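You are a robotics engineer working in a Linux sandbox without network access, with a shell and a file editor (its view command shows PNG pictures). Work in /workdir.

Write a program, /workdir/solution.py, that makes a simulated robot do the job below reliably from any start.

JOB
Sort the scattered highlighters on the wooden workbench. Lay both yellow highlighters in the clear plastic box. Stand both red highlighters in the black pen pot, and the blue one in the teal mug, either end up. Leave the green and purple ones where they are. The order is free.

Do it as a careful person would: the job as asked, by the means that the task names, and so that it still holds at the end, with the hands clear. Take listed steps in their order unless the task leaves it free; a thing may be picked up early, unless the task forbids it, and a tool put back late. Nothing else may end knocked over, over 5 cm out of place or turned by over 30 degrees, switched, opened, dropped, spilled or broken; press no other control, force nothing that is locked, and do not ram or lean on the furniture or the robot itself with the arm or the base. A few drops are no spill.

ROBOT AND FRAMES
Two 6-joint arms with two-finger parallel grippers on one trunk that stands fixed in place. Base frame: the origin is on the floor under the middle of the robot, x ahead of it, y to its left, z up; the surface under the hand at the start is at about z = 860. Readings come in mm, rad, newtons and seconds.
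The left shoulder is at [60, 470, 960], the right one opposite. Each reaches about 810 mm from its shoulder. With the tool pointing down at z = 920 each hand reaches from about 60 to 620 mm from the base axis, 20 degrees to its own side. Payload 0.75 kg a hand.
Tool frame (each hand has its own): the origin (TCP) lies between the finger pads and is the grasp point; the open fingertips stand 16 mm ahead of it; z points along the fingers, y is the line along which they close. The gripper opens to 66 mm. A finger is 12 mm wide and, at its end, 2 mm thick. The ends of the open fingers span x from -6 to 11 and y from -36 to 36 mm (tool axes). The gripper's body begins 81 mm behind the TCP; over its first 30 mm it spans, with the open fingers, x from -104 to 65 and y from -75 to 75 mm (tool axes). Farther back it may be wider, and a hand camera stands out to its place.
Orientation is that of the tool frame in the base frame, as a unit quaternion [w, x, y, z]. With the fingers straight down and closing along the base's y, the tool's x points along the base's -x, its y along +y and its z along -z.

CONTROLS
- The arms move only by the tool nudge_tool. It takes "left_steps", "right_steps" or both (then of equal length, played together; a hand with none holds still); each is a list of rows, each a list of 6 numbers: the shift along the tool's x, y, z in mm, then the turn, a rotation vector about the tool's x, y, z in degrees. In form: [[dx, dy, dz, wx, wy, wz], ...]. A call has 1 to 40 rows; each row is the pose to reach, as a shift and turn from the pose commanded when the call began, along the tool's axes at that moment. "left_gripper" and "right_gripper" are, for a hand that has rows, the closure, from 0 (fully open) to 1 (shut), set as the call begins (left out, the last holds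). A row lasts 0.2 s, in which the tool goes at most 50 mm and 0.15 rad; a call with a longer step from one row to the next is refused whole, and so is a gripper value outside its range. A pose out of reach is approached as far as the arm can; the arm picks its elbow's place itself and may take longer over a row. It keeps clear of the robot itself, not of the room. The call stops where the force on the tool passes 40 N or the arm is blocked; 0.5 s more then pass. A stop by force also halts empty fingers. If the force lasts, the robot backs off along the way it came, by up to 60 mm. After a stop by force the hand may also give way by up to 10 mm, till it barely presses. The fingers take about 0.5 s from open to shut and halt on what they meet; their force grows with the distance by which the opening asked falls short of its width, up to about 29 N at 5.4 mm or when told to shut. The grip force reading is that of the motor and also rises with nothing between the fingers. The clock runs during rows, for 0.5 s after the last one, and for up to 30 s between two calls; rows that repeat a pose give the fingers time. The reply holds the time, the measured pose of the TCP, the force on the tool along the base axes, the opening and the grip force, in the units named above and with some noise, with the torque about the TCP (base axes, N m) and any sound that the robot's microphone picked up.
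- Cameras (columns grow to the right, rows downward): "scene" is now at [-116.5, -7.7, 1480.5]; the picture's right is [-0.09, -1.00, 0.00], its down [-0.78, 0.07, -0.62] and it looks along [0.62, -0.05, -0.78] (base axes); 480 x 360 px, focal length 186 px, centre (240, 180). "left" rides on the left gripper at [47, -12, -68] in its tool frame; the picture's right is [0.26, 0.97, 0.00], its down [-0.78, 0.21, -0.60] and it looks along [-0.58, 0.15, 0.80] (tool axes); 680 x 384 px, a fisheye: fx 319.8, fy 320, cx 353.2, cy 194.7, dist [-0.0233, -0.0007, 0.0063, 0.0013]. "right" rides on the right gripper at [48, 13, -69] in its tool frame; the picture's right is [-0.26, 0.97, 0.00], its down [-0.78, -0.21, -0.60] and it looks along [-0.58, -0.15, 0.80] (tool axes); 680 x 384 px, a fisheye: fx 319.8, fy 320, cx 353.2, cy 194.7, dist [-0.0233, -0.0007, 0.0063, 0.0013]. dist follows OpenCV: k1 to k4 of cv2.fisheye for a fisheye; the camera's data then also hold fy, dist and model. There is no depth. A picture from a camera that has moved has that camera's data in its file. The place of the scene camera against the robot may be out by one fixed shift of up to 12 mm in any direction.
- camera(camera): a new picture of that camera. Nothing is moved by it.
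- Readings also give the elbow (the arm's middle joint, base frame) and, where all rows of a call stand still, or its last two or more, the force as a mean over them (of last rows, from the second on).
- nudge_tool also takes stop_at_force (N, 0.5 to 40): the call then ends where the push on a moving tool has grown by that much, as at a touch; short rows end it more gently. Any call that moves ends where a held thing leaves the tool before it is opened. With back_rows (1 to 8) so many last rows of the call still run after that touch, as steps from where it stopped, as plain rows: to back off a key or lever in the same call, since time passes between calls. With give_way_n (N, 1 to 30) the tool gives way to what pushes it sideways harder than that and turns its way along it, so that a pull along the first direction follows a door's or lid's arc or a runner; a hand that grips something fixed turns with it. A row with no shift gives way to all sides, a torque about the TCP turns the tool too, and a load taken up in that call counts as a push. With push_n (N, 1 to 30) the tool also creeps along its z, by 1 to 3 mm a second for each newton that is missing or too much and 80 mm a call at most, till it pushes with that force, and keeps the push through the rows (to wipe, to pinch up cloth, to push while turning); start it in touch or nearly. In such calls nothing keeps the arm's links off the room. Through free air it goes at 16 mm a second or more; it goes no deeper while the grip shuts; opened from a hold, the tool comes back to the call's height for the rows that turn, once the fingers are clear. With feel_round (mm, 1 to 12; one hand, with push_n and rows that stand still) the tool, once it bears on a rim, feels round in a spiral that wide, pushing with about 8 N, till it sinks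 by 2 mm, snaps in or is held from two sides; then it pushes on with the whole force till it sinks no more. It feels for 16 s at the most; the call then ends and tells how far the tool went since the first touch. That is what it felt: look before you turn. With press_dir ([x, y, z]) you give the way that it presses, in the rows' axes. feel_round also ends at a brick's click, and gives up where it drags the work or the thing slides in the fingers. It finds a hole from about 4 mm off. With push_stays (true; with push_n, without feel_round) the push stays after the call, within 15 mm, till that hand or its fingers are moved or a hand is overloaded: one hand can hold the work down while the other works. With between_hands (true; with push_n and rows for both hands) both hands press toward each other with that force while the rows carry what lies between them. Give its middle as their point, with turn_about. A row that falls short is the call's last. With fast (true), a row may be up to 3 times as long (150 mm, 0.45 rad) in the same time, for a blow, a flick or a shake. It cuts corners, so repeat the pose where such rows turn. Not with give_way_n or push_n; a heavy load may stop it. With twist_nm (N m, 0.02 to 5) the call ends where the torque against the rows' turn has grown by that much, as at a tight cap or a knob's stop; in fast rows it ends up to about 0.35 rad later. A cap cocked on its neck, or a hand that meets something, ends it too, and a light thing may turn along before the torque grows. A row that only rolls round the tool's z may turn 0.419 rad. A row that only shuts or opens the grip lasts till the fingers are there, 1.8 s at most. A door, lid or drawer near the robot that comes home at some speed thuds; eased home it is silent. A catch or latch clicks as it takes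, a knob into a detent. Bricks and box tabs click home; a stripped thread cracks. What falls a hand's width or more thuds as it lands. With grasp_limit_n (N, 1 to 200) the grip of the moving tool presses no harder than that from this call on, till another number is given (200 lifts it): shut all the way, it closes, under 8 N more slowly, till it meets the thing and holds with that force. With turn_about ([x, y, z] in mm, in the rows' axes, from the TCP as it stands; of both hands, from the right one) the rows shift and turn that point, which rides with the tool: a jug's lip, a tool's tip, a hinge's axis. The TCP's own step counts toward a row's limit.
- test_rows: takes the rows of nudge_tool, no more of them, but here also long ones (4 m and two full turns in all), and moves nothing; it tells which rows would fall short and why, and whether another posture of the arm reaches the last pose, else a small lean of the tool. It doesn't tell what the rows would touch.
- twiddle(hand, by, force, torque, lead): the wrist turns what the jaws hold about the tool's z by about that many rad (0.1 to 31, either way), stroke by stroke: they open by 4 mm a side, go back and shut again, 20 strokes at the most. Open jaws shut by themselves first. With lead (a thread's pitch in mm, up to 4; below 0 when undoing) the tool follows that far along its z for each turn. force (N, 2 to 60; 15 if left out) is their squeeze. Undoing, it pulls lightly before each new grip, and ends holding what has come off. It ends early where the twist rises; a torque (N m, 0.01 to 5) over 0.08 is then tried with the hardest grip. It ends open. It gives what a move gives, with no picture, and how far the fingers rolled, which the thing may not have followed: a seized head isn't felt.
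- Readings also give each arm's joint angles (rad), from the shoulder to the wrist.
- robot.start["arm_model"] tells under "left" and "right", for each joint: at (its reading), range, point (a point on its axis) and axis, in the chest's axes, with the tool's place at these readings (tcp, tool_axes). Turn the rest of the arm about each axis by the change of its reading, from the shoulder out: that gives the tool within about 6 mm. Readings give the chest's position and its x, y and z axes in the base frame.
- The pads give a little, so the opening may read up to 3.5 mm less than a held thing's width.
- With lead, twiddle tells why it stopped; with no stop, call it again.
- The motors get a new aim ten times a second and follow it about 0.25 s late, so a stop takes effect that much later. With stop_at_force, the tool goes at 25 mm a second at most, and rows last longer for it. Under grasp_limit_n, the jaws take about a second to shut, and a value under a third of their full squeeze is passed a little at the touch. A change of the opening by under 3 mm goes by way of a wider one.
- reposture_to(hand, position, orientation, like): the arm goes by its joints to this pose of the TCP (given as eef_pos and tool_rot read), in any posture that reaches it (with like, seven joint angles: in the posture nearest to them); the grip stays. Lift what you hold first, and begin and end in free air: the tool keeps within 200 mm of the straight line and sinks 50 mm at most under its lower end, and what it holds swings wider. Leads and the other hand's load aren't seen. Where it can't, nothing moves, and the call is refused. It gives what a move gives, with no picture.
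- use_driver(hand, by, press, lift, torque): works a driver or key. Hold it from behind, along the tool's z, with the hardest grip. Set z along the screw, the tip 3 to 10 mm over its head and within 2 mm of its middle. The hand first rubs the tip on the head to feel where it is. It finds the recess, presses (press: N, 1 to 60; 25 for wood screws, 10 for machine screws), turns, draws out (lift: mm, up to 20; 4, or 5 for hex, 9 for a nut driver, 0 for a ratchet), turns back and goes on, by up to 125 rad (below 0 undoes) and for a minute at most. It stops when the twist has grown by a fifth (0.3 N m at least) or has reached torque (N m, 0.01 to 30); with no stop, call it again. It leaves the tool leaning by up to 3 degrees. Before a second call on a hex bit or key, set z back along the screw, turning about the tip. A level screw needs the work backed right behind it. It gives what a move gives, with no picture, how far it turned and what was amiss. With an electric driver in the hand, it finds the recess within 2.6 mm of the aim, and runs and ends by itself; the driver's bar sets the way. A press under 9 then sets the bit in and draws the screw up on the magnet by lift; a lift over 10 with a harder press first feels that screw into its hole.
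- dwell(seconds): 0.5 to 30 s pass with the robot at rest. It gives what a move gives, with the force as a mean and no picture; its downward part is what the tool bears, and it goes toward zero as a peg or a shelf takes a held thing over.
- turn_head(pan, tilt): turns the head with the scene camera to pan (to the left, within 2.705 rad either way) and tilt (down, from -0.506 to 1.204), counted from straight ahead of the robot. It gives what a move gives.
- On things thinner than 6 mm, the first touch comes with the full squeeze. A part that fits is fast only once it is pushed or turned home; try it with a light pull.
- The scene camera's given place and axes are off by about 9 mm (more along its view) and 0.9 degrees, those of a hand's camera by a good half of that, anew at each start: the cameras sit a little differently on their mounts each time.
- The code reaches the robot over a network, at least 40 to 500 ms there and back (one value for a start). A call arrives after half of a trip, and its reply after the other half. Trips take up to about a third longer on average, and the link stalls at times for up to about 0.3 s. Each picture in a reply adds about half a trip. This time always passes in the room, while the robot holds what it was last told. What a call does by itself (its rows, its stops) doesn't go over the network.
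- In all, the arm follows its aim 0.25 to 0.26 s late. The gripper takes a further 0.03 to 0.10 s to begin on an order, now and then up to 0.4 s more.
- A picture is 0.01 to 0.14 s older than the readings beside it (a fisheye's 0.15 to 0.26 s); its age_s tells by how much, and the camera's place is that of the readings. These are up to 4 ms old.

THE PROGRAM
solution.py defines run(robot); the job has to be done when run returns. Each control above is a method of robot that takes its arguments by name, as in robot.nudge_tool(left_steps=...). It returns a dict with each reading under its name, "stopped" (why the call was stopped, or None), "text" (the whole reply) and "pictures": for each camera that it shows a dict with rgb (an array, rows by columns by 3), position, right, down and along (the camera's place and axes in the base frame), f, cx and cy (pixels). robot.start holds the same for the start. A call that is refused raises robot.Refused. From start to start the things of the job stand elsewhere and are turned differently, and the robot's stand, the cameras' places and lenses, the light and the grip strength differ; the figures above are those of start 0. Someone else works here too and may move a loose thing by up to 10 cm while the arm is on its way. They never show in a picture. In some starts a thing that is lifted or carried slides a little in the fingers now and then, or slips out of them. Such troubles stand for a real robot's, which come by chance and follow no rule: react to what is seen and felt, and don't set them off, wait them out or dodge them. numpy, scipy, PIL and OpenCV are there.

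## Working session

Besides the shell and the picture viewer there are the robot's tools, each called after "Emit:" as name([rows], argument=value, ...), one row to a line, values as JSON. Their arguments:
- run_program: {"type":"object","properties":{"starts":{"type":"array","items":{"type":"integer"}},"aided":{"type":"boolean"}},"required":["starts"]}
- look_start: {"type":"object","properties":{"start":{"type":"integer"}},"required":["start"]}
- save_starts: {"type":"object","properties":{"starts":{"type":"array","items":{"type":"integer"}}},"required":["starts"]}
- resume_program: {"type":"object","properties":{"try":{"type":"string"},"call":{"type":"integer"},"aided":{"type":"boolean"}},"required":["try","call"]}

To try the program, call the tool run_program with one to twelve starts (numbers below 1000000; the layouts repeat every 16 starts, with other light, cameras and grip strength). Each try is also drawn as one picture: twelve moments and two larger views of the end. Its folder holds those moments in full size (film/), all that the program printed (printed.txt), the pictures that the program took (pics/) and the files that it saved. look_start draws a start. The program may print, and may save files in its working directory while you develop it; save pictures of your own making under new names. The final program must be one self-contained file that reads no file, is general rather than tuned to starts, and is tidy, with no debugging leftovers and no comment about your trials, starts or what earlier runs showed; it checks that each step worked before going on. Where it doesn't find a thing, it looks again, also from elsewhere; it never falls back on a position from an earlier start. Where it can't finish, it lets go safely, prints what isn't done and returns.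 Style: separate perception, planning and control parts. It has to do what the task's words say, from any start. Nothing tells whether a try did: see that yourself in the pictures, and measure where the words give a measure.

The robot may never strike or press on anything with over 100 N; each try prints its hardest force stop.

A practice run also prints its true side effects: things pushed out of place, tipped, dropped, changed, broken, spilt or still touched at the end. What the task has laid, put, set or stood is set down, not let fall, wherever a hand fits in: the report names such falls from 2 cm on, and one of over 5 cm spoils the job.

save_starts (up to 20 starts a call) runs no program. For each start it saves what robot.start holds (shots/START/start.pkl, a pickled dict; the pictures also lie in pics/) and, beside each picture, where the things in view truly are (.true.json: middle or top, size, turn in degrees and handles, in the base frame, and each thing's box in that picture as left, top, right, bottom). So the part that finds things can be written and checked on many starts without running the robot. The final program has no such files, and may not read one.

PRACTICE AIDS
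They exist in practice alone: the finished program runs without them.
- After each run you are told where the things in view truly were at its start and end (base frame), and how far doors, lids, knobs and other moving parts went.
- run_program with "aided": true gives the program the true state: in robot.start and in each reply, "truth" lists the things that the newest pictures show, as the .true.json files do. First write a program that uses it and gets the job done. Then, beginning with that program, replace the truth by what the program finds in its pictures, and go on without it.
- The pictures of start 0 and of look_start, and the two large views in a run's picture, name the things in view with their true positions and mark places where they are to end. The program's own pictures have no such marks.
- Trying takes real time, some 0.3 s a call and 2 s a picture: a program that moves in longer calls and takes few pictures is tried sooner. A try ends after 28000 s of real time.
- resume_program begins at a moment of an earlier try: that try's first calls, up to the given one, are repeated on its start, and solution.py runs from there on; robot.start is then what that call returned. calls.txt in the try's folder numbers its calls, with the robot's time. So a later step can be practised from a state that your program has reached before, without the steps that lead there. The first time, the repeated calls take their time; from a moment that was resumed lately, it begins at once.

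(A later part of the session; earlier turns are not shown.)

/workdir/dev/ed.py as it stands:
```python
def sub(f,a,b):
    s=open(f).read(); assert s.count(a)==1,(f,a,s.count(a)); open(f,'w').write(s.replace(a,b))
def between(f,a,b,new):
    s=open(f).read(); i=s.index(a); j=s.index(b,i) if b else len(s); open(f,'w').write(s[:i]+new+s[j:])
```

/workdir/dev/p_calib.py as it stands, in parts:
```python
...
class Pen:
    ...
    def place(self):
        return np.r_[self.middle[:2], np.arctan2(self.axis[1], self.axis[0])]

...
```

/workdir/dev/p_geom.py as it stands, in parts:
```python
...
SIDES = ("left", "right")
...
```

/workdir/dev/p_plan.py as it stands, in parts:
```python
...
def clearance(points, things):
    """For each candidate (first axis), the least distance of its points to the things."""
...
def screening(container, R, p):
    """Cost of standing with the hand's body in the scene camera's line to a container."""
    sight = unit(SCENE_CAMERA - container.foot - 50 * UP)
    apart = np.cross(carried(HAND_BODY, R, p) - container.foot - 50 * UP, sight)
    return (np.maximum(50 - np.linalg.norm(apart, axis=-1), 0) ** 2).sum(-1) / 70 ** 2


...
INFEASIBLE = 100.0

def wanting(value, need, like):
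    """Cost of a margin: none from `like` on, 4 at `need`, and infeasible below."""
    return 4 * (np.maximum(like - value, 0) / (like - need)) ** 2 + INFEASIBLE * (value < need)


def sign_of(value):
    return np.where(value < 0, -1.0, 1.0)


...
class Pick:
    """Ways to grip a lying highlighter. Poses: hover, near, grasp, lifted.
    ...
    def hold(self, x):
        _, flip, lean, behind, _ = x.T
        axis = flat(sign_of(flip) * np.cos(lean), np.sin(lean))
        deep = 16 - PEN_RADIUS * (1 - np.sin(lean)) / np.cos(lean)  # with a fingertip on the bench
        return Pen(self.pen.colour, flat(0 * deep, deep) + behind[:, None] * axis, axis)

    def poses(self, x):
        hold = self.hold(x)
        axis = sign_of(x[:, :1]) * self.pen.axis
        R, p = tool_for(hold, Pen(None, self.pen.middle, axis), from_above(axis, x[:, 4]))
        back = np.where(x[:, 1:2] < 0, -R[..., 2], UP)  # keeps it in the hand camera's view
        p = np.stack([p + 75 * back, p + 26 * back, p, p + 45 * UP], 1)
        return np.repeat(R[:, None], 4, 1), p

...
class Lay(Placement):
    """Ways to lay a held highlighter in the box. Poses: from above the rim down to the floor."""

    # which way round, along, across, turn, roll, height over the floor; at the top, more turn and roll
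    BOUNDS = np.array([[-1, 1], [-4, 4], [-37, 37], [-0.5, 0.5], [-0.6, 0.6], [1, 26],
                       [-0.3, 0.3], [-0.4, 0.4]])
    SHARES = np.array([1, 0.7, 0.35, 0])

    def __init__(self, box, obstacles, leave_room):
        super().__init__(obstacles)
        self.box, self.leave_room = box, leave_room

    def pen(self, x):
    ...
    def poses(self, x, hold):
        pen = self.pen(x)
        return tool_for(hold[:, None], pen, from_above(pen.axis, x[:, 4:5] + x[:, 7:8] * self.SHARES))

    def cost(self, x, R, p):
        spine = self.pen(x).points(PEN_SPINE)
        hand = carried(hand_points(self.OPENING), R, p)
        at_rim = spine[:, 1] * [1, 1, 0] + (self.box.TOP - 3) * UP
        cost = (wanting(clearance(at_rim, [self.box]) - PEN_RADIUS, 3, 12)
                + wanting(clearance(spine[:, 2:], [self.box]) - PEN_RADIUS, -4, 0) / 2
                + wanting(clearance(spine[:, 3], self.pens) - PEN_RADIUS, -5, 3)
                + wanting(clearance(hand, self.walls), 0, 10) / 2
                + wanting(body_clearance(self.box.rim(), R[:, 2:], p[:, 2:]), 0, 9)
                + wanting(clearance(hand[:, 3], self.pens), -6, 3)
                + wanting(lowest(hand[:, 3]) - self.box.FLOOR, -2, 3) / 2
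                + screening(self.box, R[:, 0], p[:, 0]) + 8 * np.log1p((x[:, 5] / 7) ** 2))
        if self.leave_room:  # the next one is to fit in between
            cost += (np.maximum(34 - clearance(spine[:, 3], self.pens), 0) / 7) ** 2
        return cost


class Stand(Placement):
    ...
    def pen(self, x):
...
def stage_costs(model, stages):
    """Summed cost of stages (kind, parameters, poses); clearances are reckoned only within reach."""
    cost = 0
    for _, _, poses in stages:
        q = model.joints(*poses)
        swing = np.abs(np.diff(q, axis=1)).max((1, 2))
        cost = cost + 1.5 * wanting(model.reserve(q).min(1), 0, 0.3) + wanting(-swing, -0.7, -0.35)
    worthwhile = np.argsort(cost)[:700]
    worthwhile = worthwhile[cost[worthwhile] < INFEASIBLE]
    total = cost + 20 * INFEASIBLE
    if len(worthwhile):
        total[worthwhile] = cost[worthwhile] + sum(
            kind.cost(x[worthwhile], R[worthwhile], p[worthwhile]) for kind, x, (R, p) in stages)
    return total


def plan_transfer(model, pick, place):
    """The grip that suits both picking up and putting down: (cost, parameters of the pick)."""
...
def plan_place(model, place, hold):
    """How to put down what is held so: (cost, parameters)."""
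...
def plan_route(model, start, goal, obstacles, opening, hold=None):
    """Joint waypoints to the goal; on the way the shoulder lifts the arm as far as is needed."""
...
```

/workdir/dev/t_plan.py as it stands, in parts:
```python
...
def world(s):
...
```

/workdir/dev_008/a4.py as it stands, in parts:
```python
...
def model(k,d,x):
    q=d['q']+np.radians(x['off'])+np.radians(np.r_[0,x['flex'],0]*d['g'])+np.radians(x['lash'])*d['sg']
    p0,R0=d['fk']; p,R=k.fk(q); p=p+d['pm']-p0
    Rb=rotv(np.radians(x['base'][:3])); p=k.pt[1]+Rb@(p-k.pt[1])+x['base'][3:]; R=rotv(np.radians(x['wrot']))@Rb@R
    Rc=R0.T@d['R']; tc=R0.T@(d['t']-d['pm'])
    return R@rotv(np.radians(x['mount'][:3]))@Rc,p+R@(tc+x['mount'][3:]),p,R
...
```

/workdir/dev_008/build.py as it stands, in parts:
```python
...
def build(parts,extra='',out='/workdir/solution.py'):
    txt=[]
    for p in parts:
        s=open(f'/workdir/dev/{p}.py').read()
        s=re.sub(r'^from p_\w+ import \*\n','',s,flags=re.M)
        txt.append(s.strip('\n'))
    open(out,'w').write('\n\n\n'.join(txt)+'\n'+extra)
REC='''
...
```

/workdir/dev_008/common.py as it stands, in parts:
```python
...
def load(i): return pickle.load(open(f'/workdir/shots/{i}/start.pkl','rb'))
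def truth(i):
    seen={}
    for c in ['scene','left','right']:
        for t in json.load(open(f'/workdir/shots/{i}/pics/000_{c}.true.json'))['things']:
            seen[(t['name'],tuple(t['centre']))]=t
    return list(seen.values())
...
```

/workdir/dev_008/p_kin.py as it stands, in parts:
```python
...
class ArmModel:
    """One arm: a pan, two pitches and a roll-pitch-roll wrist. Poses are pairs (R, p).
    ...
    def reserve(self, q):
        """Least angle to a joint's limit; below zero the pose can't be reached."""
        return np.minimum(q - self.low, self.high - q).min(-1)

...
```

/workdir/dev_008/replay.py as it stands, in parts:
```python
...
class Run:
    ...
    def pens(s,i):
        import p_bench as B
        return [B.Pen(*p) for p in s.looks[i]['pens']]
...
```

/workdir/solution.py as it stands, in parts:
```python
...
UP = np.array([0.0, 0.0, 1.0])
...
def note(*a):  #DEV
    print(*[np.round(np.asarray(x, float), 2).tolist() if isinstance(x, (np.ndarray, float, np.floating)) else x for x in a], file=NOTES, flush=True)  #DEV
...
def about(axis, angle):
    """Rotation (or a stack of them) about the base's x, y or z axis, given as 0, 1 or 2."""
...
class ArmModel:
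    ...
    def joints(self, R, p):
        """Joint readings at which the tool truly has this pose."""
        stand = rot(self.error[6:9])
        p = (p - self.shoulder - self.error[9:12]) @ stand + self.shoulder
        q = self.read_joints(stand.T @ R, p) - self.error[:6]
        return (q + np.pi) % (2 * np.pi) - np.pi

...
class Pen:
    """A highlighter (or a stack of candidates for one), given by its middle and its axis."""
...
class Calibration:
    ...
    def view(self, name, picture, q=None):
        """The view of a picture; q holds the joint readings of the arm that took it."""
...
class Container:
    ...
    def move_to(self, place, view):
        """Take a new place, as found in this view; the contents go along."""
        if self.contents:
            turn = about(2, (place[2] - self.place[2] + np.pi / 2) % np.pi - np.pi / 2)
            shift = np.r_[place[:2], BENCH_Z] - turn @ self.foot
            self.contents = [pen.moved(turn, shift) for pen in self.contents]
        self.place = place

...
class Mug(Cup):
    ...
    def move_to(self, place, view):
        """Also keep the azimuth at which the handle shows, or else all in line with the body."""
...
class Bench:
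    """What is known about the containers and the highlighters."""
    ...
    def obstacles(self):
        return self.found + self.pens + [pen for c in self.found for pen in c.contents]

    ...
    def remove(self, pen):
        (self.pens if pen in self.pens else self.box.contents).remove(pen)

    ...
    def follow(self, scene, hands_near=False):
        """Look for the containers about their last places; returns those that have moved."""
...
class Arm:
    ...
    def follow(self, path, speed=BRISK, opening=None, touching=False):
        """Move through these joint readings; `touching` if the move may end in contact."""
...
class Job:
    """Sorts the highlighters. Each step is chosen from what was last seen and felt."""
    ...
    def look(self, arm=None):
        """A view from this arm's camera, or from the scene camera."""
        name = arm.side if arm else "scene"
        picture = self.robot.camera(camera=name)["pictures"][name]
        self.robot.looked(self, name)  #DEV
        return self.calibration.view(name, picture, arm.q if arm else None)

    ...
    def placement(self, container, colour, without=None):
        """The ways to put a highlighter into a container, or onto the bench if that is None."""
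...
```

```bash
cd /workdir/dev; python - <<'E'
from ed import *
between('p_plan.py','def wanting','def sign_of','''def wanting(value, need, like, weight=4):
    """Cost of a margin: none from `like` on, `weight` at `need`, and infeasible below."""
    return weight * (np.maximum(like - value, 0) / (like - need)) ** 2 + INFEASIBLE * (value < need)


''')
sub('p_plan.py',"-4, 0) / 2","-4, 0, 2)")
sub('p_plan.py',"0, 10) / 2","0, 10, 2)")
sub('p_plan.py',"-2, 3) / 2","-2, 3, 2)")
sub('p_plan.py',"1.5 * wanting(model.reserve(q).min(1), 0, 0.3)","wanting(model.reserve(q).min(1), 0, 0.3, 6)")
sub('p_plan.py',"[-0.6, 0.6], [1, 26],","[-0.7, 0.7], [1, 42],")
sub('p_plan.py',"8 * np.log1p((x[:, 5] / 7) ** 2))","8 * np.log1p((x[:, 5] / 7) ** 2) + (x[:, 5] / 14) ** 2)")
sub('p_plan.py',"(np.maximum(34 - clearance(spine[:, 3], self.pens), 0) / 7) ** 2","wanting(clearance(spine[:, 3], self.pens), 0, 34, 14)")
E
cat > t_brk.py <<'E'
from t_plan import *
import p_plan
w0=p_plan.wanting; LOG=[]
def w(v,n,l,weight=4):
    c=w0(v,n,l,weight)
    if len(c)==1: LOG.append('%.2f(%g,%g):%.1f'%(v[0],n,l,c[0]))
    return c
p_plan.wanting=w
s=int(sys.argv[1]); st=C.load(s); Ks,pens=world(s); Ks[0].place[0]+=float(sys.argv[2]); Ks[0].contents[0].middle[0]+=float(sys.argv[2])
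for k in SIDES:
  for room in (True,False):
    M=ArmModel(st,k); pen=pens[2]; pick=Pick(pen,Ks+pens+Ks[0].contents); place=Lay(Ks[0],pick.obstacles,room)
    c,x=plan_transfer(M,pick,place); c2,y=plan_place(M,place,pick.hold(x)[0]); LOG.clear(); P=place.poses(y,pick.hold(x)); stage_costs(M,[(place,y,P)])
    print(k,room,round(c,1),round(c2,1),x[0],y[0],'\n   ',*LOG,'scr %.1f'%screening(Ks[0],P[0][:,0],P[1][:,0])[0])
E
(python t_brk.py 0 0 > /tmp/a.txt & python t_brk.py 0 50 > /tmp/b.txt; wait); cat /tmp/a.txt /tmp/b.txt
```

```text
left True 16.8 15.1 [-0.51  0.53  0.57 14.67  0.04] [ 0.83  0.26  8.97 -0.13 -0.12  4.36 -0.29 -0.29] 
    0.07(0,0.3):3.4 -0.21(-0.7,-0.35):0.0 10.77(3,12):0.1 1.11(-4,0):0.0 5.06(-5,3):0.0 0.02(0,10):2.0 5.36(0,9):0.7 0.78(-6,3):0.2 2.92(-2,3):0.0 12.06(0,34):5.8 scr 0.2
left False 10.5 9.8 [-0.7   0.2   0.52 15.46  0.  ] [ 0.16 -1.05  8.89 -0.09 -0.18  3.83 -0.15 -0.4 ] 
    0.08(0,0.3):3.3 -0.21(-0.7,-0.35):0.0 7.86(3,12):0.8 -0.05(-4,0):0.0 2.46(-5,3):0.0 0.02(0,10):2.0 4.91(0,9):0.8 -0.12(-6,3):0.5 1.65(-2,3):0.1 scr 0.1
right True 22.2 21.7 [ 0.63  0.67  0.34 39.46  0.02] [ 0.72  0.59 27.46  0.21  0.43  7.48  0.14  0.16] 
    0.13(0,0.3):2.0 -0.10(-0.7,-0.35):0.0 9.99(3,12):0.2 2.05(-4,0):0.0 2.86(-5,3):0.0 0.11(0,10):2.0 0.26(0,9):3.8 0.27(-6,3):0.4 2.95(-2,3):0.0 9.86(0,34):7.1 scr 0.0
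right False 14.2 13.7 [ 0.15  0.93  0.42 37.75 -0.01] [ 0.71  1.13 28.5   0.26  0.33  7.42  0.07  0.24] 
    0.14(0,0.3):1.8 -0.12(-0.7,-0.35):0.0 9.69(3,12):0.3 0.10(-4,0):0.0 0.74(-5,3):0.3 0.02(0,10):2.0 1.92(0,9):2.5 0.01(-6,3):0.4 3.71(-2,3):0.0 scr 0.1
left True 107.5 35.5 [-0.5  -0.32  0.52 48.49  0.  ] [ 0.47 -3.06 -7.78 -0.29 -0.46 34.84 -0.13 -0.31] 
    0.19(0,0.3):0.8 -0.19(-0.7,-0.35):0.0 10.07(3,12):0.2 4.73(-4,0):0.0 20.85(-5,3):0.0 0.22(0,10):1.9 27.34(0,9):0.0 22.16(-6,3):0.0 30.04(-2,3):0.0 27.85(0,34):0.5 scr 0.0
left False 32.7 30.5 [-0.34  0.16  0.57 38.51  0.03] [ 0.72  0.01  8.58 -0.15 -0.35 28.29 -0.09 -0.34] 
    0.18(0,0.3):1.0 -0.20(-0.7,-0.35):0.0 8.87(3,12):0.5 4.85(-4,0):0.0 20.34(-5,3):0.0 0.01(0,10):2.0 29.39(0,9):0.0 19.52(-6,3):0.0 24.44(-2,3):0.0 scr 0.1
right True 30.9 29.3 [ 0.28 -0.18  0.64 27.93  0.01] [ 0.81  1.21 14.79  0.29  0.36 19.87  0.13  0.34] 
    0.13(0,0.3):1.9 -0.22(-0.7,-0.35):0.0 11.15(3,12):0.0 4.45(-4,0):0.0 6.01(-5,3):0.0 0.25(0,10):1.9 6.14(0,9):0.4 3.58(-6,3):0.0 15.88(-2,3):0.0 13.01(0,34):5.3 scr 0.1
right False 25.4 24.2 [ 0.78 -0.19  0.62 35.18  0.01] [ 0.41  2.43 23.29  0.37  0.36 18.75 -0.02  0.34] 
    0.09(0,0.3):3.0 -0.16(-0.7,-0.35):0.0 9.86(3,12):0.2 -0.04(-4,0):0.0 4.82(-5,3):0.0 0.32(0,10):1.9 6.51(0,9):0.3 4.47(-6,3):0.0 14.80(-2,3):0.0 scr 0.2
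```

```bash
cd /workdir/dev; python - <<'E'
from ed import *
sub('p_plan.py',"0, 10, 2)","0, 10)")
E
cat > mkf.py <<'E'
"""Practice build with faults put in by hand, to exercise the recovery code."""
from build import *
import sys
F='''

_plan={}
def _once(key):
    if key in _plan.get("todo",[]): _plan["todo"].remove(key); note("FAULT",key); return True
_choose,_deliver,_confirm,_scan,_init=Job.choose,Job.deliver,Job.confirm_delivery,Bench.scan_pens,Job.__init__
def init(s,robot):
    _init(s,robot); box=[t for t in robot.start["truth"] if "box" in t["name"]][0]["centre"]
    _plan["todo"]=list(FAULTS[min(FAULTS,key=lambda k:abs(k[0]-box[0])+abs(k[1]-box[1]))])
def choose(s,pen):
    if _once("pen aside "+pen.colour): pen.middle=pen.middle+[35,10,0]
    if _once("pen along "+pen.colour): pen.middle=pen.middle-50*pen.axis*np.sign(pen.axis[1]*pen.middle[1])
    if _once("rest "+pen.colour):
        keep=s.placement; s.placement=lambda c,col,w=None: keep(None,col,w)
        arm,grip,_=_choose(s,pen); del s.placement; return arm,grip,None
    return _choose(s,pen)
def drop(arm):
    arm.grip(30); arm.grip(0)
def deliver(s,arm):
    c=arm.hold.colour; K=s.bench.home[c]
    if _once("drop low "+c): return drop(arm)
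    if _once("moved "+c): K.move_to(K.place+[-50,35*np.sign(K.place[1]),0.2*(c=="yellow")],s.look())
    if _once("slide "+c): h=arm.hold; arm.hold=Pen(c,h.middle-16*h.axis,h.axis)
    if _once("swing "+c): h=arm.hold; g=12*UP; T=about(1,0.25); arm.hold=Pen(c,g+T@(h.middle-g),T@h.axis)
    if _once("drop mid "+c):
        place=s.placement(K,c); _,x=plan_place(arm.model,place,arm.hold); R,p=(a[0] for a in place.poses(x,arm.hold[None]))
        route=plan_route(arm.model,arm.q,arm.model.joints(R,p)[0],s.bench.obstacles(),15,arm.hold)
        arm.follow([route[0],route[0]*0.55+route[1]*0.45]); return drop(arm)
    return _deliver(s,arm)
def confirm(s,arm,K,slide):
    if _once("drop top "+arm.hold.colour): drop(arm)
    return _confirm(s,arm,K,slide)
def scan(s,view):
    _scan(s,view)
    if view.fisheye: _once("blind")
    if "blind" in _plan["todo"]: s.pens=[p for p in s.pens if p.colour!="blue"]
Job.choose,Job.deliver,Job.confirm_delivery,Bench.scan_pens,Job.__init__=choose,deliver,confirm,scan,init
'''
import common as C
FA={tuple([t for t in C.truth(s%16) if 'box' in t['name']][0]['centre'][:2]):f for s,f in eval(sys.argv[1]).items()}
build(['p_geom','p_kin','p_view','p_calib','p_cont','p_bench','p_plan','p_arm','p_job'],REC+f'\nFAULTS={FA!r}'+F)
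E
python mkf.py "{1:['moved yellow','pen aside red','drop low yellow','slide red','blind'],2:['drop mid yellow','moved red','pen along blue','swing blue','drop top red'],7:['drop top yellow','rest red','drop mid red','moved blue','swing yellow'],0:['slide yellow','drop mid blue','pen along yellow','drop low red']}"; python -c "import ast;ast.parse(open('/workdir/solution.py').read())"
```

```text
(no output)
```

```bash
cd /workdir; ls; ls dev; wc -l solution.py dev/p_*.py; cat dev/mkf.py
```

```text
dev
dev_008
pics
runs
shots
solution.py
start0
a1.py
a2.py
a3.py
a4.py
a5.py
a6.py
a7.py
a8.py
build.py
common.py
ed.py
kin.py
logs.py
mk.py
mkf.py
mont.py
notes.txt
p_arm.py
p_bench.py
p_calib.py
p_cont.py
p_geom.py
p_job.py
p_kin.py
p_plan.py
p_view.py
replay.py
t_blue.py
t_brk.py
t_cal.py
t_cal2.py
t_cont.py
t_ev.py
t_force.py
t_gain.py
t_h.py
t_hand.py
t_held.py
t_held2.py
t_hue.py
t_j.py
t_mv.py
t_opt.py
t_plan.py
t_ref.py
t_slot.py
t_stall.py
x_cap.py
x_push.py
x_survey.py
  1811 solution.py
   135 dev/p_arm.py
   211 dev/p_bench.py
   210 dev/p_calib.py
   201 dev/p_cont.py
    65 dev/p_geom.py
   318 dev/p_job.py
   107 dev/p_kin.py
   341 dev/p_plan.py
   154 dev/p_view.py
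  3553 total
"""Practice build with faults put in by hand, to exercise the recovery code."""
from build import *
import sys
F='''

_plan={}
def _once(key):
    if key in _plan.get("todo",[]): _plan["todo"].remove(key); note("FAULT",key); return True
_choose,_deliver,_confirm,_scan,_init=Job.choose,Job.deliver,Job.confirm_delivery,Bench.scan_pens,Job.__init__
def init(s,robot):
    _init(s,robot); box=[t for t in robot.start["truth"] if "box" in t["name"]][0]["centre"]
    _plan["todo"]=list(FAULTS[min(FAULTS,key=lambda k:abs(k[0]-box[0])+abs(k[1]-box[1]))])
def choose(s,pen):
    if _once("pen aside "+pen.colour): pen.middle=pen.middle+[35,10,0]
    if _once("pen along "+pen.colour): pen.middle=pen.middle-50*pen.axis*np.sign(pen.axis[1]*pen.middle[1])
    if _once("rest "+pen.colour):
        keep=s.placement; s.placement=lambda c,col,w=None: keep(None,col,w)
        arm,grip,_=_choose(s,pen); del s.placement; return arm,grip,None
    return _choose(s,pen)
def drop(arm):
    arm.grip(30); arm.grip(0)
def deliver(s,arm):
    c=arm.hold.colour; K=s.bench.home[c]
    if _once("drop low "+c): return drop(arm)
    if _once("moved "+c): K.move_to(K.place+[-50,35*np.sign(K.place[1]),0.2*(c=="yellow")],s.look())
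    if _once("slide "+c): h=arm.hold; arm.hold=Pen(c,h.middle-16*h.axis,h.axis)
    if _once("swing "+c): h=arm.hold; g=12*UP; T=about(1,0.25); arm.hold=Pen(c,g+T@(h.middle-g),T@h.axis)
    if _once("drop mid "+c):
        place=s.placement(K,c); _,x=plan_place(arm.model,place,arm.hold); R,p=(a[0] for a in place.poses(x,arm.hold[None]))
        route=plan_route(arm.model,arm.q,arm.model.joints(R,p)[0],s.bench.obstacles(),15,arm.hold)
        arm.follow([route[0],route[0]*0.55+route[1]*0.45]); return drop(arm)
    return _deliver(s,arm)
def confirm(s,arm,K,slide):
    if _once("drop top "+arm.hold.colour): drop(arm)
    return _confirm(s,arm,K,slide)
def scan(s,view):
    _scan(s,view)
    if view.fisheye: _once("blind")
    if "blind" in _plan["todo"]: s.pens=[p for p in s.pens if p.colour!="blue"]
Job.choose,Job.deliver,Job.confirm_delivery,Bench.scan_pens,Job.__init__=choose,deliver,confirm,scan,init
'''
import common as C
FA={tuple([t for t in C.truth(s%16) if 'box' in t['name']][0]['centre'][:2]):f for s,f in eval(sys.argv[1]).items()}
build(['p_geom','p_kin','p_view','p_calib','p_cont','p_bench','p_plan','p_arm','p_job'],REC+f'\nFAULTS={FA!r}'+F)
```

```bash
cd /workdir/dev; cat p_job.py
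```

```text
from p_plan import *
from p_arm import *
# ----------------------------------------------------------------------------
# Control: the job
# ----------------------------------------------------------------------------
PARKED = (220, 370, 1100, 0, 0)  # x, y, z, azimuth and tilt of the left tool; the right is mirrored
SURVEY = [(260, 130, 1080, 0, -10), (330, 200, 1060, -60, 0), (400, 200, 1060, -110, -10),
          (430, 130, 1070, -35, 10), (420, 150, 1070, 30, -20), (330, 100, 1060, 90, -30),
          (330, 60, 1060, 45, -10), (330, 170, 1010, 80, -35)]
SEARCH = [(400, 100), (620, 120), (720, 280), (560, 420), (340, 400)]  # likewise mirrored
HEAD_TILT = 0.6
LEAST_AGREEMENT = 0.5
MOST_SLIDE = 12.0  # of a highlighter's ends in the fingers, without a new plan
MOST_SURVEYS, MOST_SEARCHES, MOST_PICKS, MOST_DELIVERIES, MOST_STEPS = 3, 4, 7, 6, 150


class Job:
    """Sorts the highlighters. Each step is chosen from what was last seen and felt."""

    def __init__(self, robot):
        self.robot = robot
        self.arms = [Arm(robot, side) for side in SIDES]
        self.calibration = Calibration({arm.side: arm.model for arm in self.arms})
        self.calibrated = False
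        self.bench = Bench()
        self.unchecked = [self.bench.box]  # the containers that are to be looked into
        self.surveys = self.searches = 0
        self.picks = dict.fromkeys(Bench.WANTED, 0)
        self.deliveries = 0  # of the highlighter now held
        self.destination = None  # its container, or None for the bench
        self.looked_past_hand = False

    # -- looking and moving ---------------------------------------------------
    def look(self, arm=None):
        """A view from this arm's camera, or from the scene camera."""
        name = arm.side if arm else "scene"
        picture = self.robot.camera(camera=name)["pictures"][name]
        self.robot.looked(self, name)  #DEV
        return self.calibration.view(name, picture, arm.q if arm else None)

    def travel(self, arm, goal, opening=None):
        route = plan_route(arm.model, arm.q, goal, self.bench.obstacles(),
                           max(arm.opening, opening or 0), arm.hold)
        arm.follow(route, BRISK, opening)

    def visit(self, arm, x, y, z, azimuth, tilt):
        mirror = arm.model.outward
        goal = arm.model.joints(tool_down(mirror * azimuth, tilt), np.array([x, mirror * y, z]))
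        self.travel(arm, goal, None if arm.hold else FULL_OPENING)

    def park(self, arm):
        self.visit(arm, *PARKED)
        arm.anchor()
        arm.parked = True

    def look_down_on(self, target, arms):
        """A view of a point from above, by whichever arm sees it best: (arm, view)."""
        _, goal, arm = min(((*plan_view(arm.model, target), arm) for arm in arms), key=lambda a: a[0])
        self.travel(arm, goal, FULL_OPENING)
        return arm, self.look(arm)

    def back_off(self, arm):
        """Lift the hand, with what it holds, above the rims."""
        points = hand_points(arm.opening)
        if arm.hold:
            points = np.concatenate([points, arm.hold.points(PEN_SPINE)])
        lacking = Pot.TOP + 20 - carried(points, *arm.pose)[:, 2].min()
        if lacking > 10:
            arm.rise(lacking)

    def withdraw(self, arm):
        """Take a hand that has nothing to deliver out of the way."""
        if arm.hold:
            print(f"The {arm.hold.colour} highlighter has slipped out of the fingers.")
            note("SLIPPED", arm.opening)  #DEV
            arm.hold, self.unchecked = None, self.bench.found
        if arm.opening < BOX_OPENING - 2:
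            arm.grip(BOX_OPENING)
        self.back_off(arm)
        self.park(arm)

    # -- getting to know the bench ----------------------------------------------
    def survey(self):
        """Calibrate arms and cameras on views of the highlighters, and find the containers."""
        self.robot.turn_head(pan=0, tilt=HEAD_TILT + 0.05 * self.surveys)
        self.surveys += 1
        before = self.look()
        self.bench.locate_all(before)
        views = {side: [] for side in SIDES}
        for arm in self.arms:
            for pose in SURVEY:
                self.visit(arm, *pose)
                views[arm.side].append(self.look(arm))
            self.park(arm)
        views["scene"] = [self.look()]
        earlier = whole_pens(before)
        pens = [pen for pen in whole_pens(views["scene"][0])
                if not self.bench.contains(pen) and any(pen.offset(old) < 10 for old in earlier)]
        note("landmarks", [(p.colour, round(min(p.offset(o) for o in earlier), 1)) for p in whole_pens(views["scene"][0])], len(earlier), len(pens))  #DEV
        if len(pens) < 3:
            raise Stopped("too few highlighters have stayed in view")
        self.bench.pens, agreement = self.calibration.fit(views, pens)
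        note("agreement", agreement, [(p.colour, p.place.round(1).tolist()) for p in self.bench.pens])  #DEV
        if agreement < LEAST_AGREEMENT:
            raise Stopped("the cameras don't agree on where the highlighters lie")
        self.bench.locate_all(self.look())
        self.calibrated = True

    def review(self):
        """Look over the bench with the hands parked; containers that moved are to be looked into."""
        scene = self.look()
        self.unchecked += [c for c in self.bench.follow(scene) if c not in self.unchecked]
        return scene

    def inspect(self, container):
        """Look into a container from above."""
        arm, view = self.look_down_on(container.foot + 50 * UP, self.arms)
        self.park(arm)
        self.unchecked.remove(container)
        scene = self.review()
        if container not in self.unchecked:
            self.bench.scan_contents(container, view, scene)
        note("contents", container.NAME, [(p.colour, p.middle.round().tolist(), p.axis.round(2).tolist()) for p in container.contents])  #DEV

    def search(self):
        """Look all over the bench with the hand cameras, till nothing is unaccounted for."""
        note("SEARCH")  #DEV
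        self.searches += 1
        self.unchecked = list(self.bench.containers)
        for arm, (x, y) in itertools.product(self.arms, SEARCH):
            if self.bench.all_accounted_for():
                break
            for other in self.arms:
                if other is not arm and not other.parked:
                    self.park(other)
            _, view = self.look_down_on(np.array([x, arm.model.outward * y, BENCH_Z]), [arm])
            for container in self.bench.containers:
                if container not in self.bench.found:
                    self.bench.locate(container, view)
            self.bench.scan_pens(view)

    # -- picking up -------------------------------------------------------------
    def placement(self, container, colour, without=None):
        """The ways to put a highlighter into a container, or onto the bench if that is None."""
        obstacles = [thing for thing in self.bench.obstacles() if thing is not without]
        home = self.bench.home[colour]
        if container not in self.bench.found:
            return Rest(np.array([370, 0.3 * home.place[1] if home in self.bench.found else 0]), obstacles)
        kind = Lay if container is self.bench.box else Stand
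        return kind(container, obstacles, leave_room=self.bench.missing(colour) > 1)

    def choose(self, pen):
        """Arm, grip and destination: the container, or else a handier place on the bench."""
        pick = Pick(pen, self.bench.obstacles())
        for container in (self.bench.home[pen.colour], None):
            place = self.placement(container, pen.colour, pen)
            cost, grip, arm = min(((*plan_transfer(arm.model, pick, place), arm) for arm in self.arms),
                                  key=lambda plan: plan[0])
            note("plan", pen.colour, pen.place, arm.side, cost, grip)  #DEV
            if cost < INFEASIBLE:
                return arm, grip, container
        self.unchecked.append(self.bench.home[pen.colour])
        raise Stopped(f"neither hand can get at the {pen.colour} highlighter")

    def confirm_pick(self, arm, pen):
        """Check that nothing has been moved, and take the highlighter's place from close by."""
        if self.bench.follow(self.look(), hands_near=True):
            raise Stopped("a container has been moved")
        seen, score = Evidence([self.look(arm)], pen.colour).lying_near(pen)
        note("  pen", score, seen.middle - pen.middle, pen.offset(seen))  #DEV
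        if score < Evidence.SEEN / 2 or pen.offset(seen) > 22:
            raise Stopped(f"the {pen.colour} highlighter is no longer where it was")
        pen.middle, pen.axis = seen.middle, seen.axis

    def fetch(self, pen):
        """Pick up a highlighter, looking again on the way down."""
        def pose(stage):
            R, p = Pick(pen, []).poses(grip)
            return R[0, stage], p[0, stage]

        pen.tries += 1
        self.picks[pen.colour] += 1
        arm, grip, self.destination = self.choose(pen)
        self.travel(arm, arm.model.joints(*pose(0)), PICK_OPENING)
        self.confirm_pick(arm, pen)
        arm.follow([arm.model.joints(*pose(1))], STEADY)
        self.confirm_pick(arm, pen)
        R, p = pose(2)
        arm.touch_down([arm.model.joints(R, p - depth * UP) for depth in (1, 4, 7, 10, 13)])
        if arm.pose[1][2] > p[2] + 8:
            raise Stopped("something is under the fingers")
        arm.ease_off()
        arm.grip(0)
        if not arm.holds_pen:
            raise Stopped(f"the fingers missed the {pen.colour} highlighter")
        R, p = arm.pose
        hold = pen.moved(R.T, -R.T @ p)
        note("  grip", p - pose(2)[1], arm.opening, hold.middle, hold.axis, Pick(pen, []).hold(grip).middle)  #DEV
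        arm.hold = Pen(pen.colour, hold.middle * [1, 0, 1], hold.axis * [1, 0, 1] * np.sign(grip[0, 0]))
        self.bench.remove(pen)
        self.deliveries, self.looked_past_hand = 0, False
        arm.follow([arm.model.joints(*pose(3))], STEADY)

    # -- putting down -----------------------------------------------------------
    def confirm_delivery(self, arm, container, slide):
        """Check that the container is in its place and that the highlighter is held as it was."""
        if not arm.holds_pen:
            raise Stopped("the fingers are empty")
        scene = self.look()
        moved = self.bench.follow(scene, hands_near=True)
        evidence = Evidence([scene, self.look(arm)], arm.hold.colour)
        evidence.excuse(container)
        seen, score = evidence.held(arm.hold, *arm.pose)
        note("  held", arm.opening, score, seen.middle - arm.hold.middle, seen.axis - arm.hold.axis, arm.hold.offset(seen))  #DEV
        if arm.hold.offset(seen) > slide:
            arm.hold = seen
            raise Stopped(f"the {seen.colour} highlighter has slid in the fingers")
        if moved:
            raise Stopped("a container has been moved")

    def deliver(self, arm):
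        """Carry the held highlighter to its destination and set it down there."""
        self.deliveries += 1
        container = self.destination if self.deliveries <= MOST_DELIVERIES else None
        if self.deliveries > 1:
            self.back_off(arm)
        place = self.placement(container, arm.hold.colour)
        cost, x = plan_place(arm.model, place, arm.hold)
        note("place", type(place).__name__, cost, x)  #DEV
        if cost >= INFEASIBLE:
            self.destination = None
            raise Stopped(f"the {arm.hold.colour} highlighter can't be put there as it is held")
        R, p = (part[0] for part in place.poses(x, arm.hold[None]))
        way = arm.model.joints(R, p)
        self.travel(arm, way[0])
        arm.settle(way[0])
        if not isinstance(place, Rest):
            self.confirm_delivery(arm, container, MOST_SLIDE)
            note("  sight", container.in_sight)  #DEV
            if not (container.in_sight or self.looked_past_hand):
                self.looked_past_hand = True
                self.park(arm)
                self.review()
                return
            arm.follow(way[1:2], GENTLE)
            self.confirm_delivery(arm, container, 2 * MOST_SLIDE)
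            self.unchecked.append(container)
        steps = max(int((p[-2, 2] - p[-1, 2]) / 3.5), 1)
        descent = np.linspace(way[-2], way[-1], steps + 1)[-6:]
        arm.follow([way[-2], descent[0]], GENTLE)
        arm.touch_down(descent[1:])
        note("  down", arm.pose[1] - p[-1])  #DEV
        self.look(arm); self.look()  #DEV
        arm.hold = None
        arm.grip(max(place.OPENING, arm.opening + 8))
        arm.follow(arm.model.joints(*place.way_out(R, p)), STEADY)

    # -- the whole job ----------------------------------------------------------
    def step(self):
        """Take the next step; True when there is none left."""
        for arm in self.arms:
            if arm.hold and arm.holds_pen:
                return self.deliver(arm)
            if not arm.parked:
                return self.withdraw(arm)
        if not self.calibrated:
            return self.surveys == MOST_SURVEYS or self.survey()
        self.unchecked = [c for c in self.bench.found if c in self.unchecked]
        if self.unchecked:
            return self.inspect(self.unchecked[0])
        self.bench.scan_pens(self.review())
        if self.unchecked:
            return False
        pens = [pen for pen in self.bench.loose() if self.picks[pen.colour] < MOST_PICKS]
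        if pens:
            return self.fetch(min(pens, key=lambda pen: pen.tries))
        return self.bench.all_accounted_for() or self.searches == MOST_SEARCHES or self.search()

    def attempt(self, action, *arguments):
        """The result of an action, or None if it did not work out."""
        try:
            return action(*arguments)
        except (Stopped, self.robot.Refused) as trouble:
            print(f"Hitch: {str(trouble).splitlines()[0]}")
            note("TROUBLE", str(trouble), [arm.opening for arm in self.arms])  #DEV
            [self.look(arm) for arm in self.arms if not arm.parked]; self.look()  #DEV

    def let_go(self, arm):
        """Set down what is still held right below the hand."""
        height = arm.hold.moved(*arm.pose).points(PEN_SPINE)[:, 2].min() - PEN_Z
        arm.touch_down([arm.shifted(-depth * UP) for depth in np.arange(4, height + 4, 4)])
        arm.hold = None
        arm.grip(CUP_OPENING)

    def report(self):
        for colour, container in self.bench.home.items():
            if self.bench.missing(colour):
                print(f"Not done: {self.bench.missing(colour)} {colour} highlighter(s) "
                      f"not seen in the {container.NAME}.")
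        if not any(map(self.bench.missing, Bench.WANTED)):
            print("Done: all five highlighters have been seen in their containers.")

    def run(self):
        for arm in self.arms:
            self.attempt(arm.anchor)
        for _ in range(MOST_STEPS):
            if self.attempt(self.step):
                break
        for arm in self.arms:
            if arm.hold and arm.holds_pen:
                self.attempt(self.let_go, arm)
            if not arm.parked:
                self.attempt(self.withdraw, arm)
        self.report()


def run(robot):
    Job(robot).run()
```

Emit:
run_program(starts=[0,1,2,7], aided=true)

```text
start 0: the program ran to its end; ended at 674 s after 326 calls; force stops 0; side effects: none; picture: runs/017_start0/film.png
truly, at the start (base frame, mm): highlighter middle [426.0, -16.0, 867.0], turned 5.0 degrees; plastic box middle [588.0, -6.0, 893.0], turned -90.0 degrees; highlighter middle [353.0, -26.0, 867.0], turned 5.0 degrees; highlighter middle [394.0, 174.0, 867.0], turned -5.0 degrees; pen pot middle [579.0, 260.0, 909.0], turned 163.0 degrees; highlighter middle [475.0, 164.0, 867.0], turned 5.0 degrees; highlighter middle [470.0, -176.0, 867.0], turned -10.0 degrees; mug middle [575.0, -285.0, 907.0], turned 39.0 degrees; highlighter cap middle [346.0, 29.0, 870.0], turned 5.0 degrees; highlighter cap middle [423.0, 40.0, 870.0], turned 5.0 degrees; highlighter cap middle [397.0, 230.0, 870.0], turned -5.0 degrees; highlighter cap middle [477.0, -121.0, 870.0], turned -10.0 degrees; highlighter cap middle [473.0, 220.0, 870.0], turned 5.0 degrees; highlighter middle [581.0, -19.0, 871.0], turned -102.0 degrees
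truly, at the end (base frame, mm): highlighter middle [598.0, 26.0, 871.0], turned -108.0 degrees; plastic box middle [588.0, 11.0, 893.0], turned -97.0 degrees; highlighter middle [595.0, -6.0, 871.0], turned 79.0 degrees; highlighter middle [593.0, 274.0, 944.0], turned -173.0 degrees; pen pot middle [584.0, 259.0, 909.0], turned 163.0 degrees; highlighter middle [577.0, 255.0, 944.0], turned 103.0 degrees; highlighter middle [555.0, -308.0, 931.0], turned -56.0 degrees; mug middle [575.0, -285.0, 907.0], turned 40.0 degrees; highlighter cap middle [553.0, -309.0, 987.0], turned -56.0 degrees; highlighter cap middle [575.0, 254.0, 888.0], turned 103.0 degrees
Hitch: the yellow highlighter is no longer where it was
Hitch: the yellow highlighter has slid in the fingers
The red highlighter has slipped out of the fingers.
Hitch: something is under the fingers
The blue highlighter has slipped out of the fingers.
Done: all five highlighters have been seen in their containers.

start 1: the program ran to its end; ended at 689 s after 306 calls; force stops 0; side effects: none; picture: runs/017_start1/film.png
truly, at the start (base frame, mm): highlighter middle [376.0, -16.0, 867.0], turned 5.0 degrees; plastic box middle [538.0, -6.0, 893.0], turned -90.0 degrees; highlighter middle [303.0, -26.0, 867.0], turned 5.0 degrees; highlighter middle [344.0, 174.0, 867.0], turned -5.0 degrees; pen pot middle [569.0, 132.0, 909.0], turned 132.0 degrees; highlighter middle [425.0, 164.0, 867.0], turned 5.0 degrees; highlighter middle [420.0, -176.0, 867.0], turned -10.0 degrees; mug middle [514.0, -232.0, 907.0], turned 3.0 degrees; highlighter cap middle [296.0, 29.0, 870.0], turned 5.0 degrees; highlighter cap middle [373.0, 40.0, 870.0], turned 5.0 degrees; highlighter cap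 middle [347.0, 230.0, 870.0], turned -5.0 degrees; highlighter cap middle [427.0, -121.0, 870.0], turned -10.0 degrees; highlighter cap middle [423.0, 220.0, 870.0], turned 5.0 degrees; highlighter middle [531.0, -19.0, 871.0], turned -102.0 degrees; highlighter cap middle [585.0, -28.0, 874.0], turned -102.0 degrees
truly, at the end (base frame, mm): highlighter middle [543.0, 8.0, 871.0], turned -104.0 degrees; plastic box middle [537.0, -2.0, 893.0], turned -92.0 degrees; highlighter middle [542.0, -10.0, 871.0], turned 74.0 degrees; pen pot middle [569.0, 132.0, 909.0], turned 132.0 degrees; highlighter middle [574.0, 111.0, 928.0], turned -124.0 degrees; highlighter middle [499.0, -234.0, 931.0], turned -70.0 degrees; mug middle [514.0, -232.0, 907.0], turned 3.0 degrees; highlighter cap middle [497.0, -235.0, 987.0], turned -70.0 degrees; highlighter cap middle [566.0, 152.0, 984.0], turned 152.0 degrees
The yellow highlighter has slipped out of the fingers.
Hitch: the red highlighter is no longer where it was
Hitch: the red highlighter has slid in the fingers
Done: all five highlighters have been seen in their containers.

start 2: the program ran to its end; ended at 624 s after 300 calls; force stops 0; side effects: none; picture: runs/017_start2/film.png
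truly, at the start (base frame, mm): highlighter middle [376.0, -66.0, 867.0], turned 5.0 degrees; plastic box middle [556.0, -87.0, 893.0], turned -84.0 degrees; highlighter middle [303.0, -76.0, 867.0], turned 5.0 degrees; highlighter middle [344.0, 124.0, 867.0], turned -5.0 degrees; pen pot middle [523.0, 161.0, 909.0], turned -55.0 degrees; highlighter middle [425.0, 114.0, 867.0], turned 5.0 degrees; highlighter middle [420.0, -226.0, 867.0], turned -10.0 degrees; mug middle [690.0, -227.0, 907.0], turned -170.0 degrees; highlighter cap middle [296.0, -21.0, 870.0], turned 5.0 degrees; highlighter cap middle [427.0, -171.0, 870.0], turned -10.0 degrees; highlighter cap middle [347.0, 180.0, 870.0], turned -5.0 degrees; highlighter cap middle [373.0, -10.0, 870.0], turned 5.0 degrees; highlighter cap middle [423.0, 170.0, 870.0], turned 5.0 degrees; highlighter middle [550.0, -101.0, 871.0], turned -97.0 degrees; highlighter cap middle [605.0, -105.0, 874.0], turned -97.0 degrees
truly, at the end (base frame, mm): highlighter middle [560.0, -54.0, 871.0], turned 100.0 degrees; plastic box middle [555.0, -88.0, 893.0], turned -85.0 degrees; highlighter middle [552.0, -115.0, 871.0], turned -91.0 degrees; highlighter middle [524.0, 176.0, 944.0], turned 79.0 degrees; pen pot middle [523.0, 161.0, 909.0], turned -55.0 degrees; highlighter middle [526.0, 139.0, 928.0], turned -26.0 degrees; highlighter middle [706.0, -224.0, 947.0], turned -160.0 degrees; mug middle [690.0, -227.0, 907.0], turned -170.0 degrees; highlighter cap middle [526.0, 126.0, 982.0], turned -26.0 degrees
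The yellow highlighter has slipped out of the fingers.
Hitch: the fingers are empty
The red highlighter has slipped out of the fingers.
Hitch: the blue highlighter is no longer where it was
Hitch: the blue highlighter has slid in the fingers
Done: all five highlighters have been seen in their containers.

start 7: the program ran to its end; ended at 520 s after 258 calls; force stops 0; side effects: pen yellow was dropped, not set down; highlighter was let fall 6 cm into its place; picture: runs/017_start7/film.png
truly, at the start (base frame, mm): highlighter middle [376.0, -16.0, 867.0], turned 5.0 degrees; plastic box middle [523.0, -7.0, 893.0], turned -1.0 degrees; highlighter middle [303.0, -26.0, 867.0], turned 5.0 degrees; highlighter middle [344.0, 174.0, 867.0], turned -5.0 degrees; pen pot middle [525.0, 162.0, 909.0], turned 2.0 degrees; highlighter middle [425.0, 164.0, 867.0], turned 5.0 degrees; highlighter middle [420.0, -176.0, 867.0], turned -10.0 degrees; mug middle [542.0, -222.0, 907.0], turned 133.0 degrees; highlighter cap middle [296.0, 29.0, 870.0], turned 5.0 degrees; highlighter cap middle [373.0, 40.0, 870.0], turned 5.0 degrees; highlighter cap middle [427.0, -121.0, 870.0], turned -10.0 degrees; highlighter cap middle [347.0, 230.0, 870.0], turned -5.0 degrees; highlighter cap middle [423.0, 220.0, 870.0], turned 5.0 degrees; highlighter middle [536.0, -15.0, 871.0], turned -13.0 degrees; highlighter cap middle [547.0, 40.0, 874.0], turned -13.0 degrees
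truly, at the end (base frame, mm): highlighter middle [481.0, -14.0, 871.0], turned -11.0 degrees; plastic box middle [519.0, -8.0, 893.0], turned -1.0 degrees; highlighter middle [515.0, -14.0, 871.0], turned -1.0 degrees; highlighter middle [529.0, 140.0, 928.0], turned 154.0 degrees; pen pot middle [525.0, 162.0, 909.0], turned 2.0 degrees; highlighter middle [522.0, 177.0, 944.0], turned 144.0 degrees; highlighter middle [549.0, -248.0, 931.0], turned -65.0 degrees; mug middle [542.0, -222.0, 907.0], turned 133.0 degrees; highlighter cap middle [547.0, -249.0, 987.0], turned -65.0 degrees; highlighter cap middle [531.0, 131.0, 983.0], turned 154.0 degrees; highlighter cap middle [521.0, 175.0, 888.0], turned 144.0 degrees
Hitch: the fingers are empty
The yellow highlighter has slipped out of the fingers.
The red highlighter has slipped out of the fingers.
Hitch: a container has been moved
Done: all five highlighters have been seen in their containers.
```

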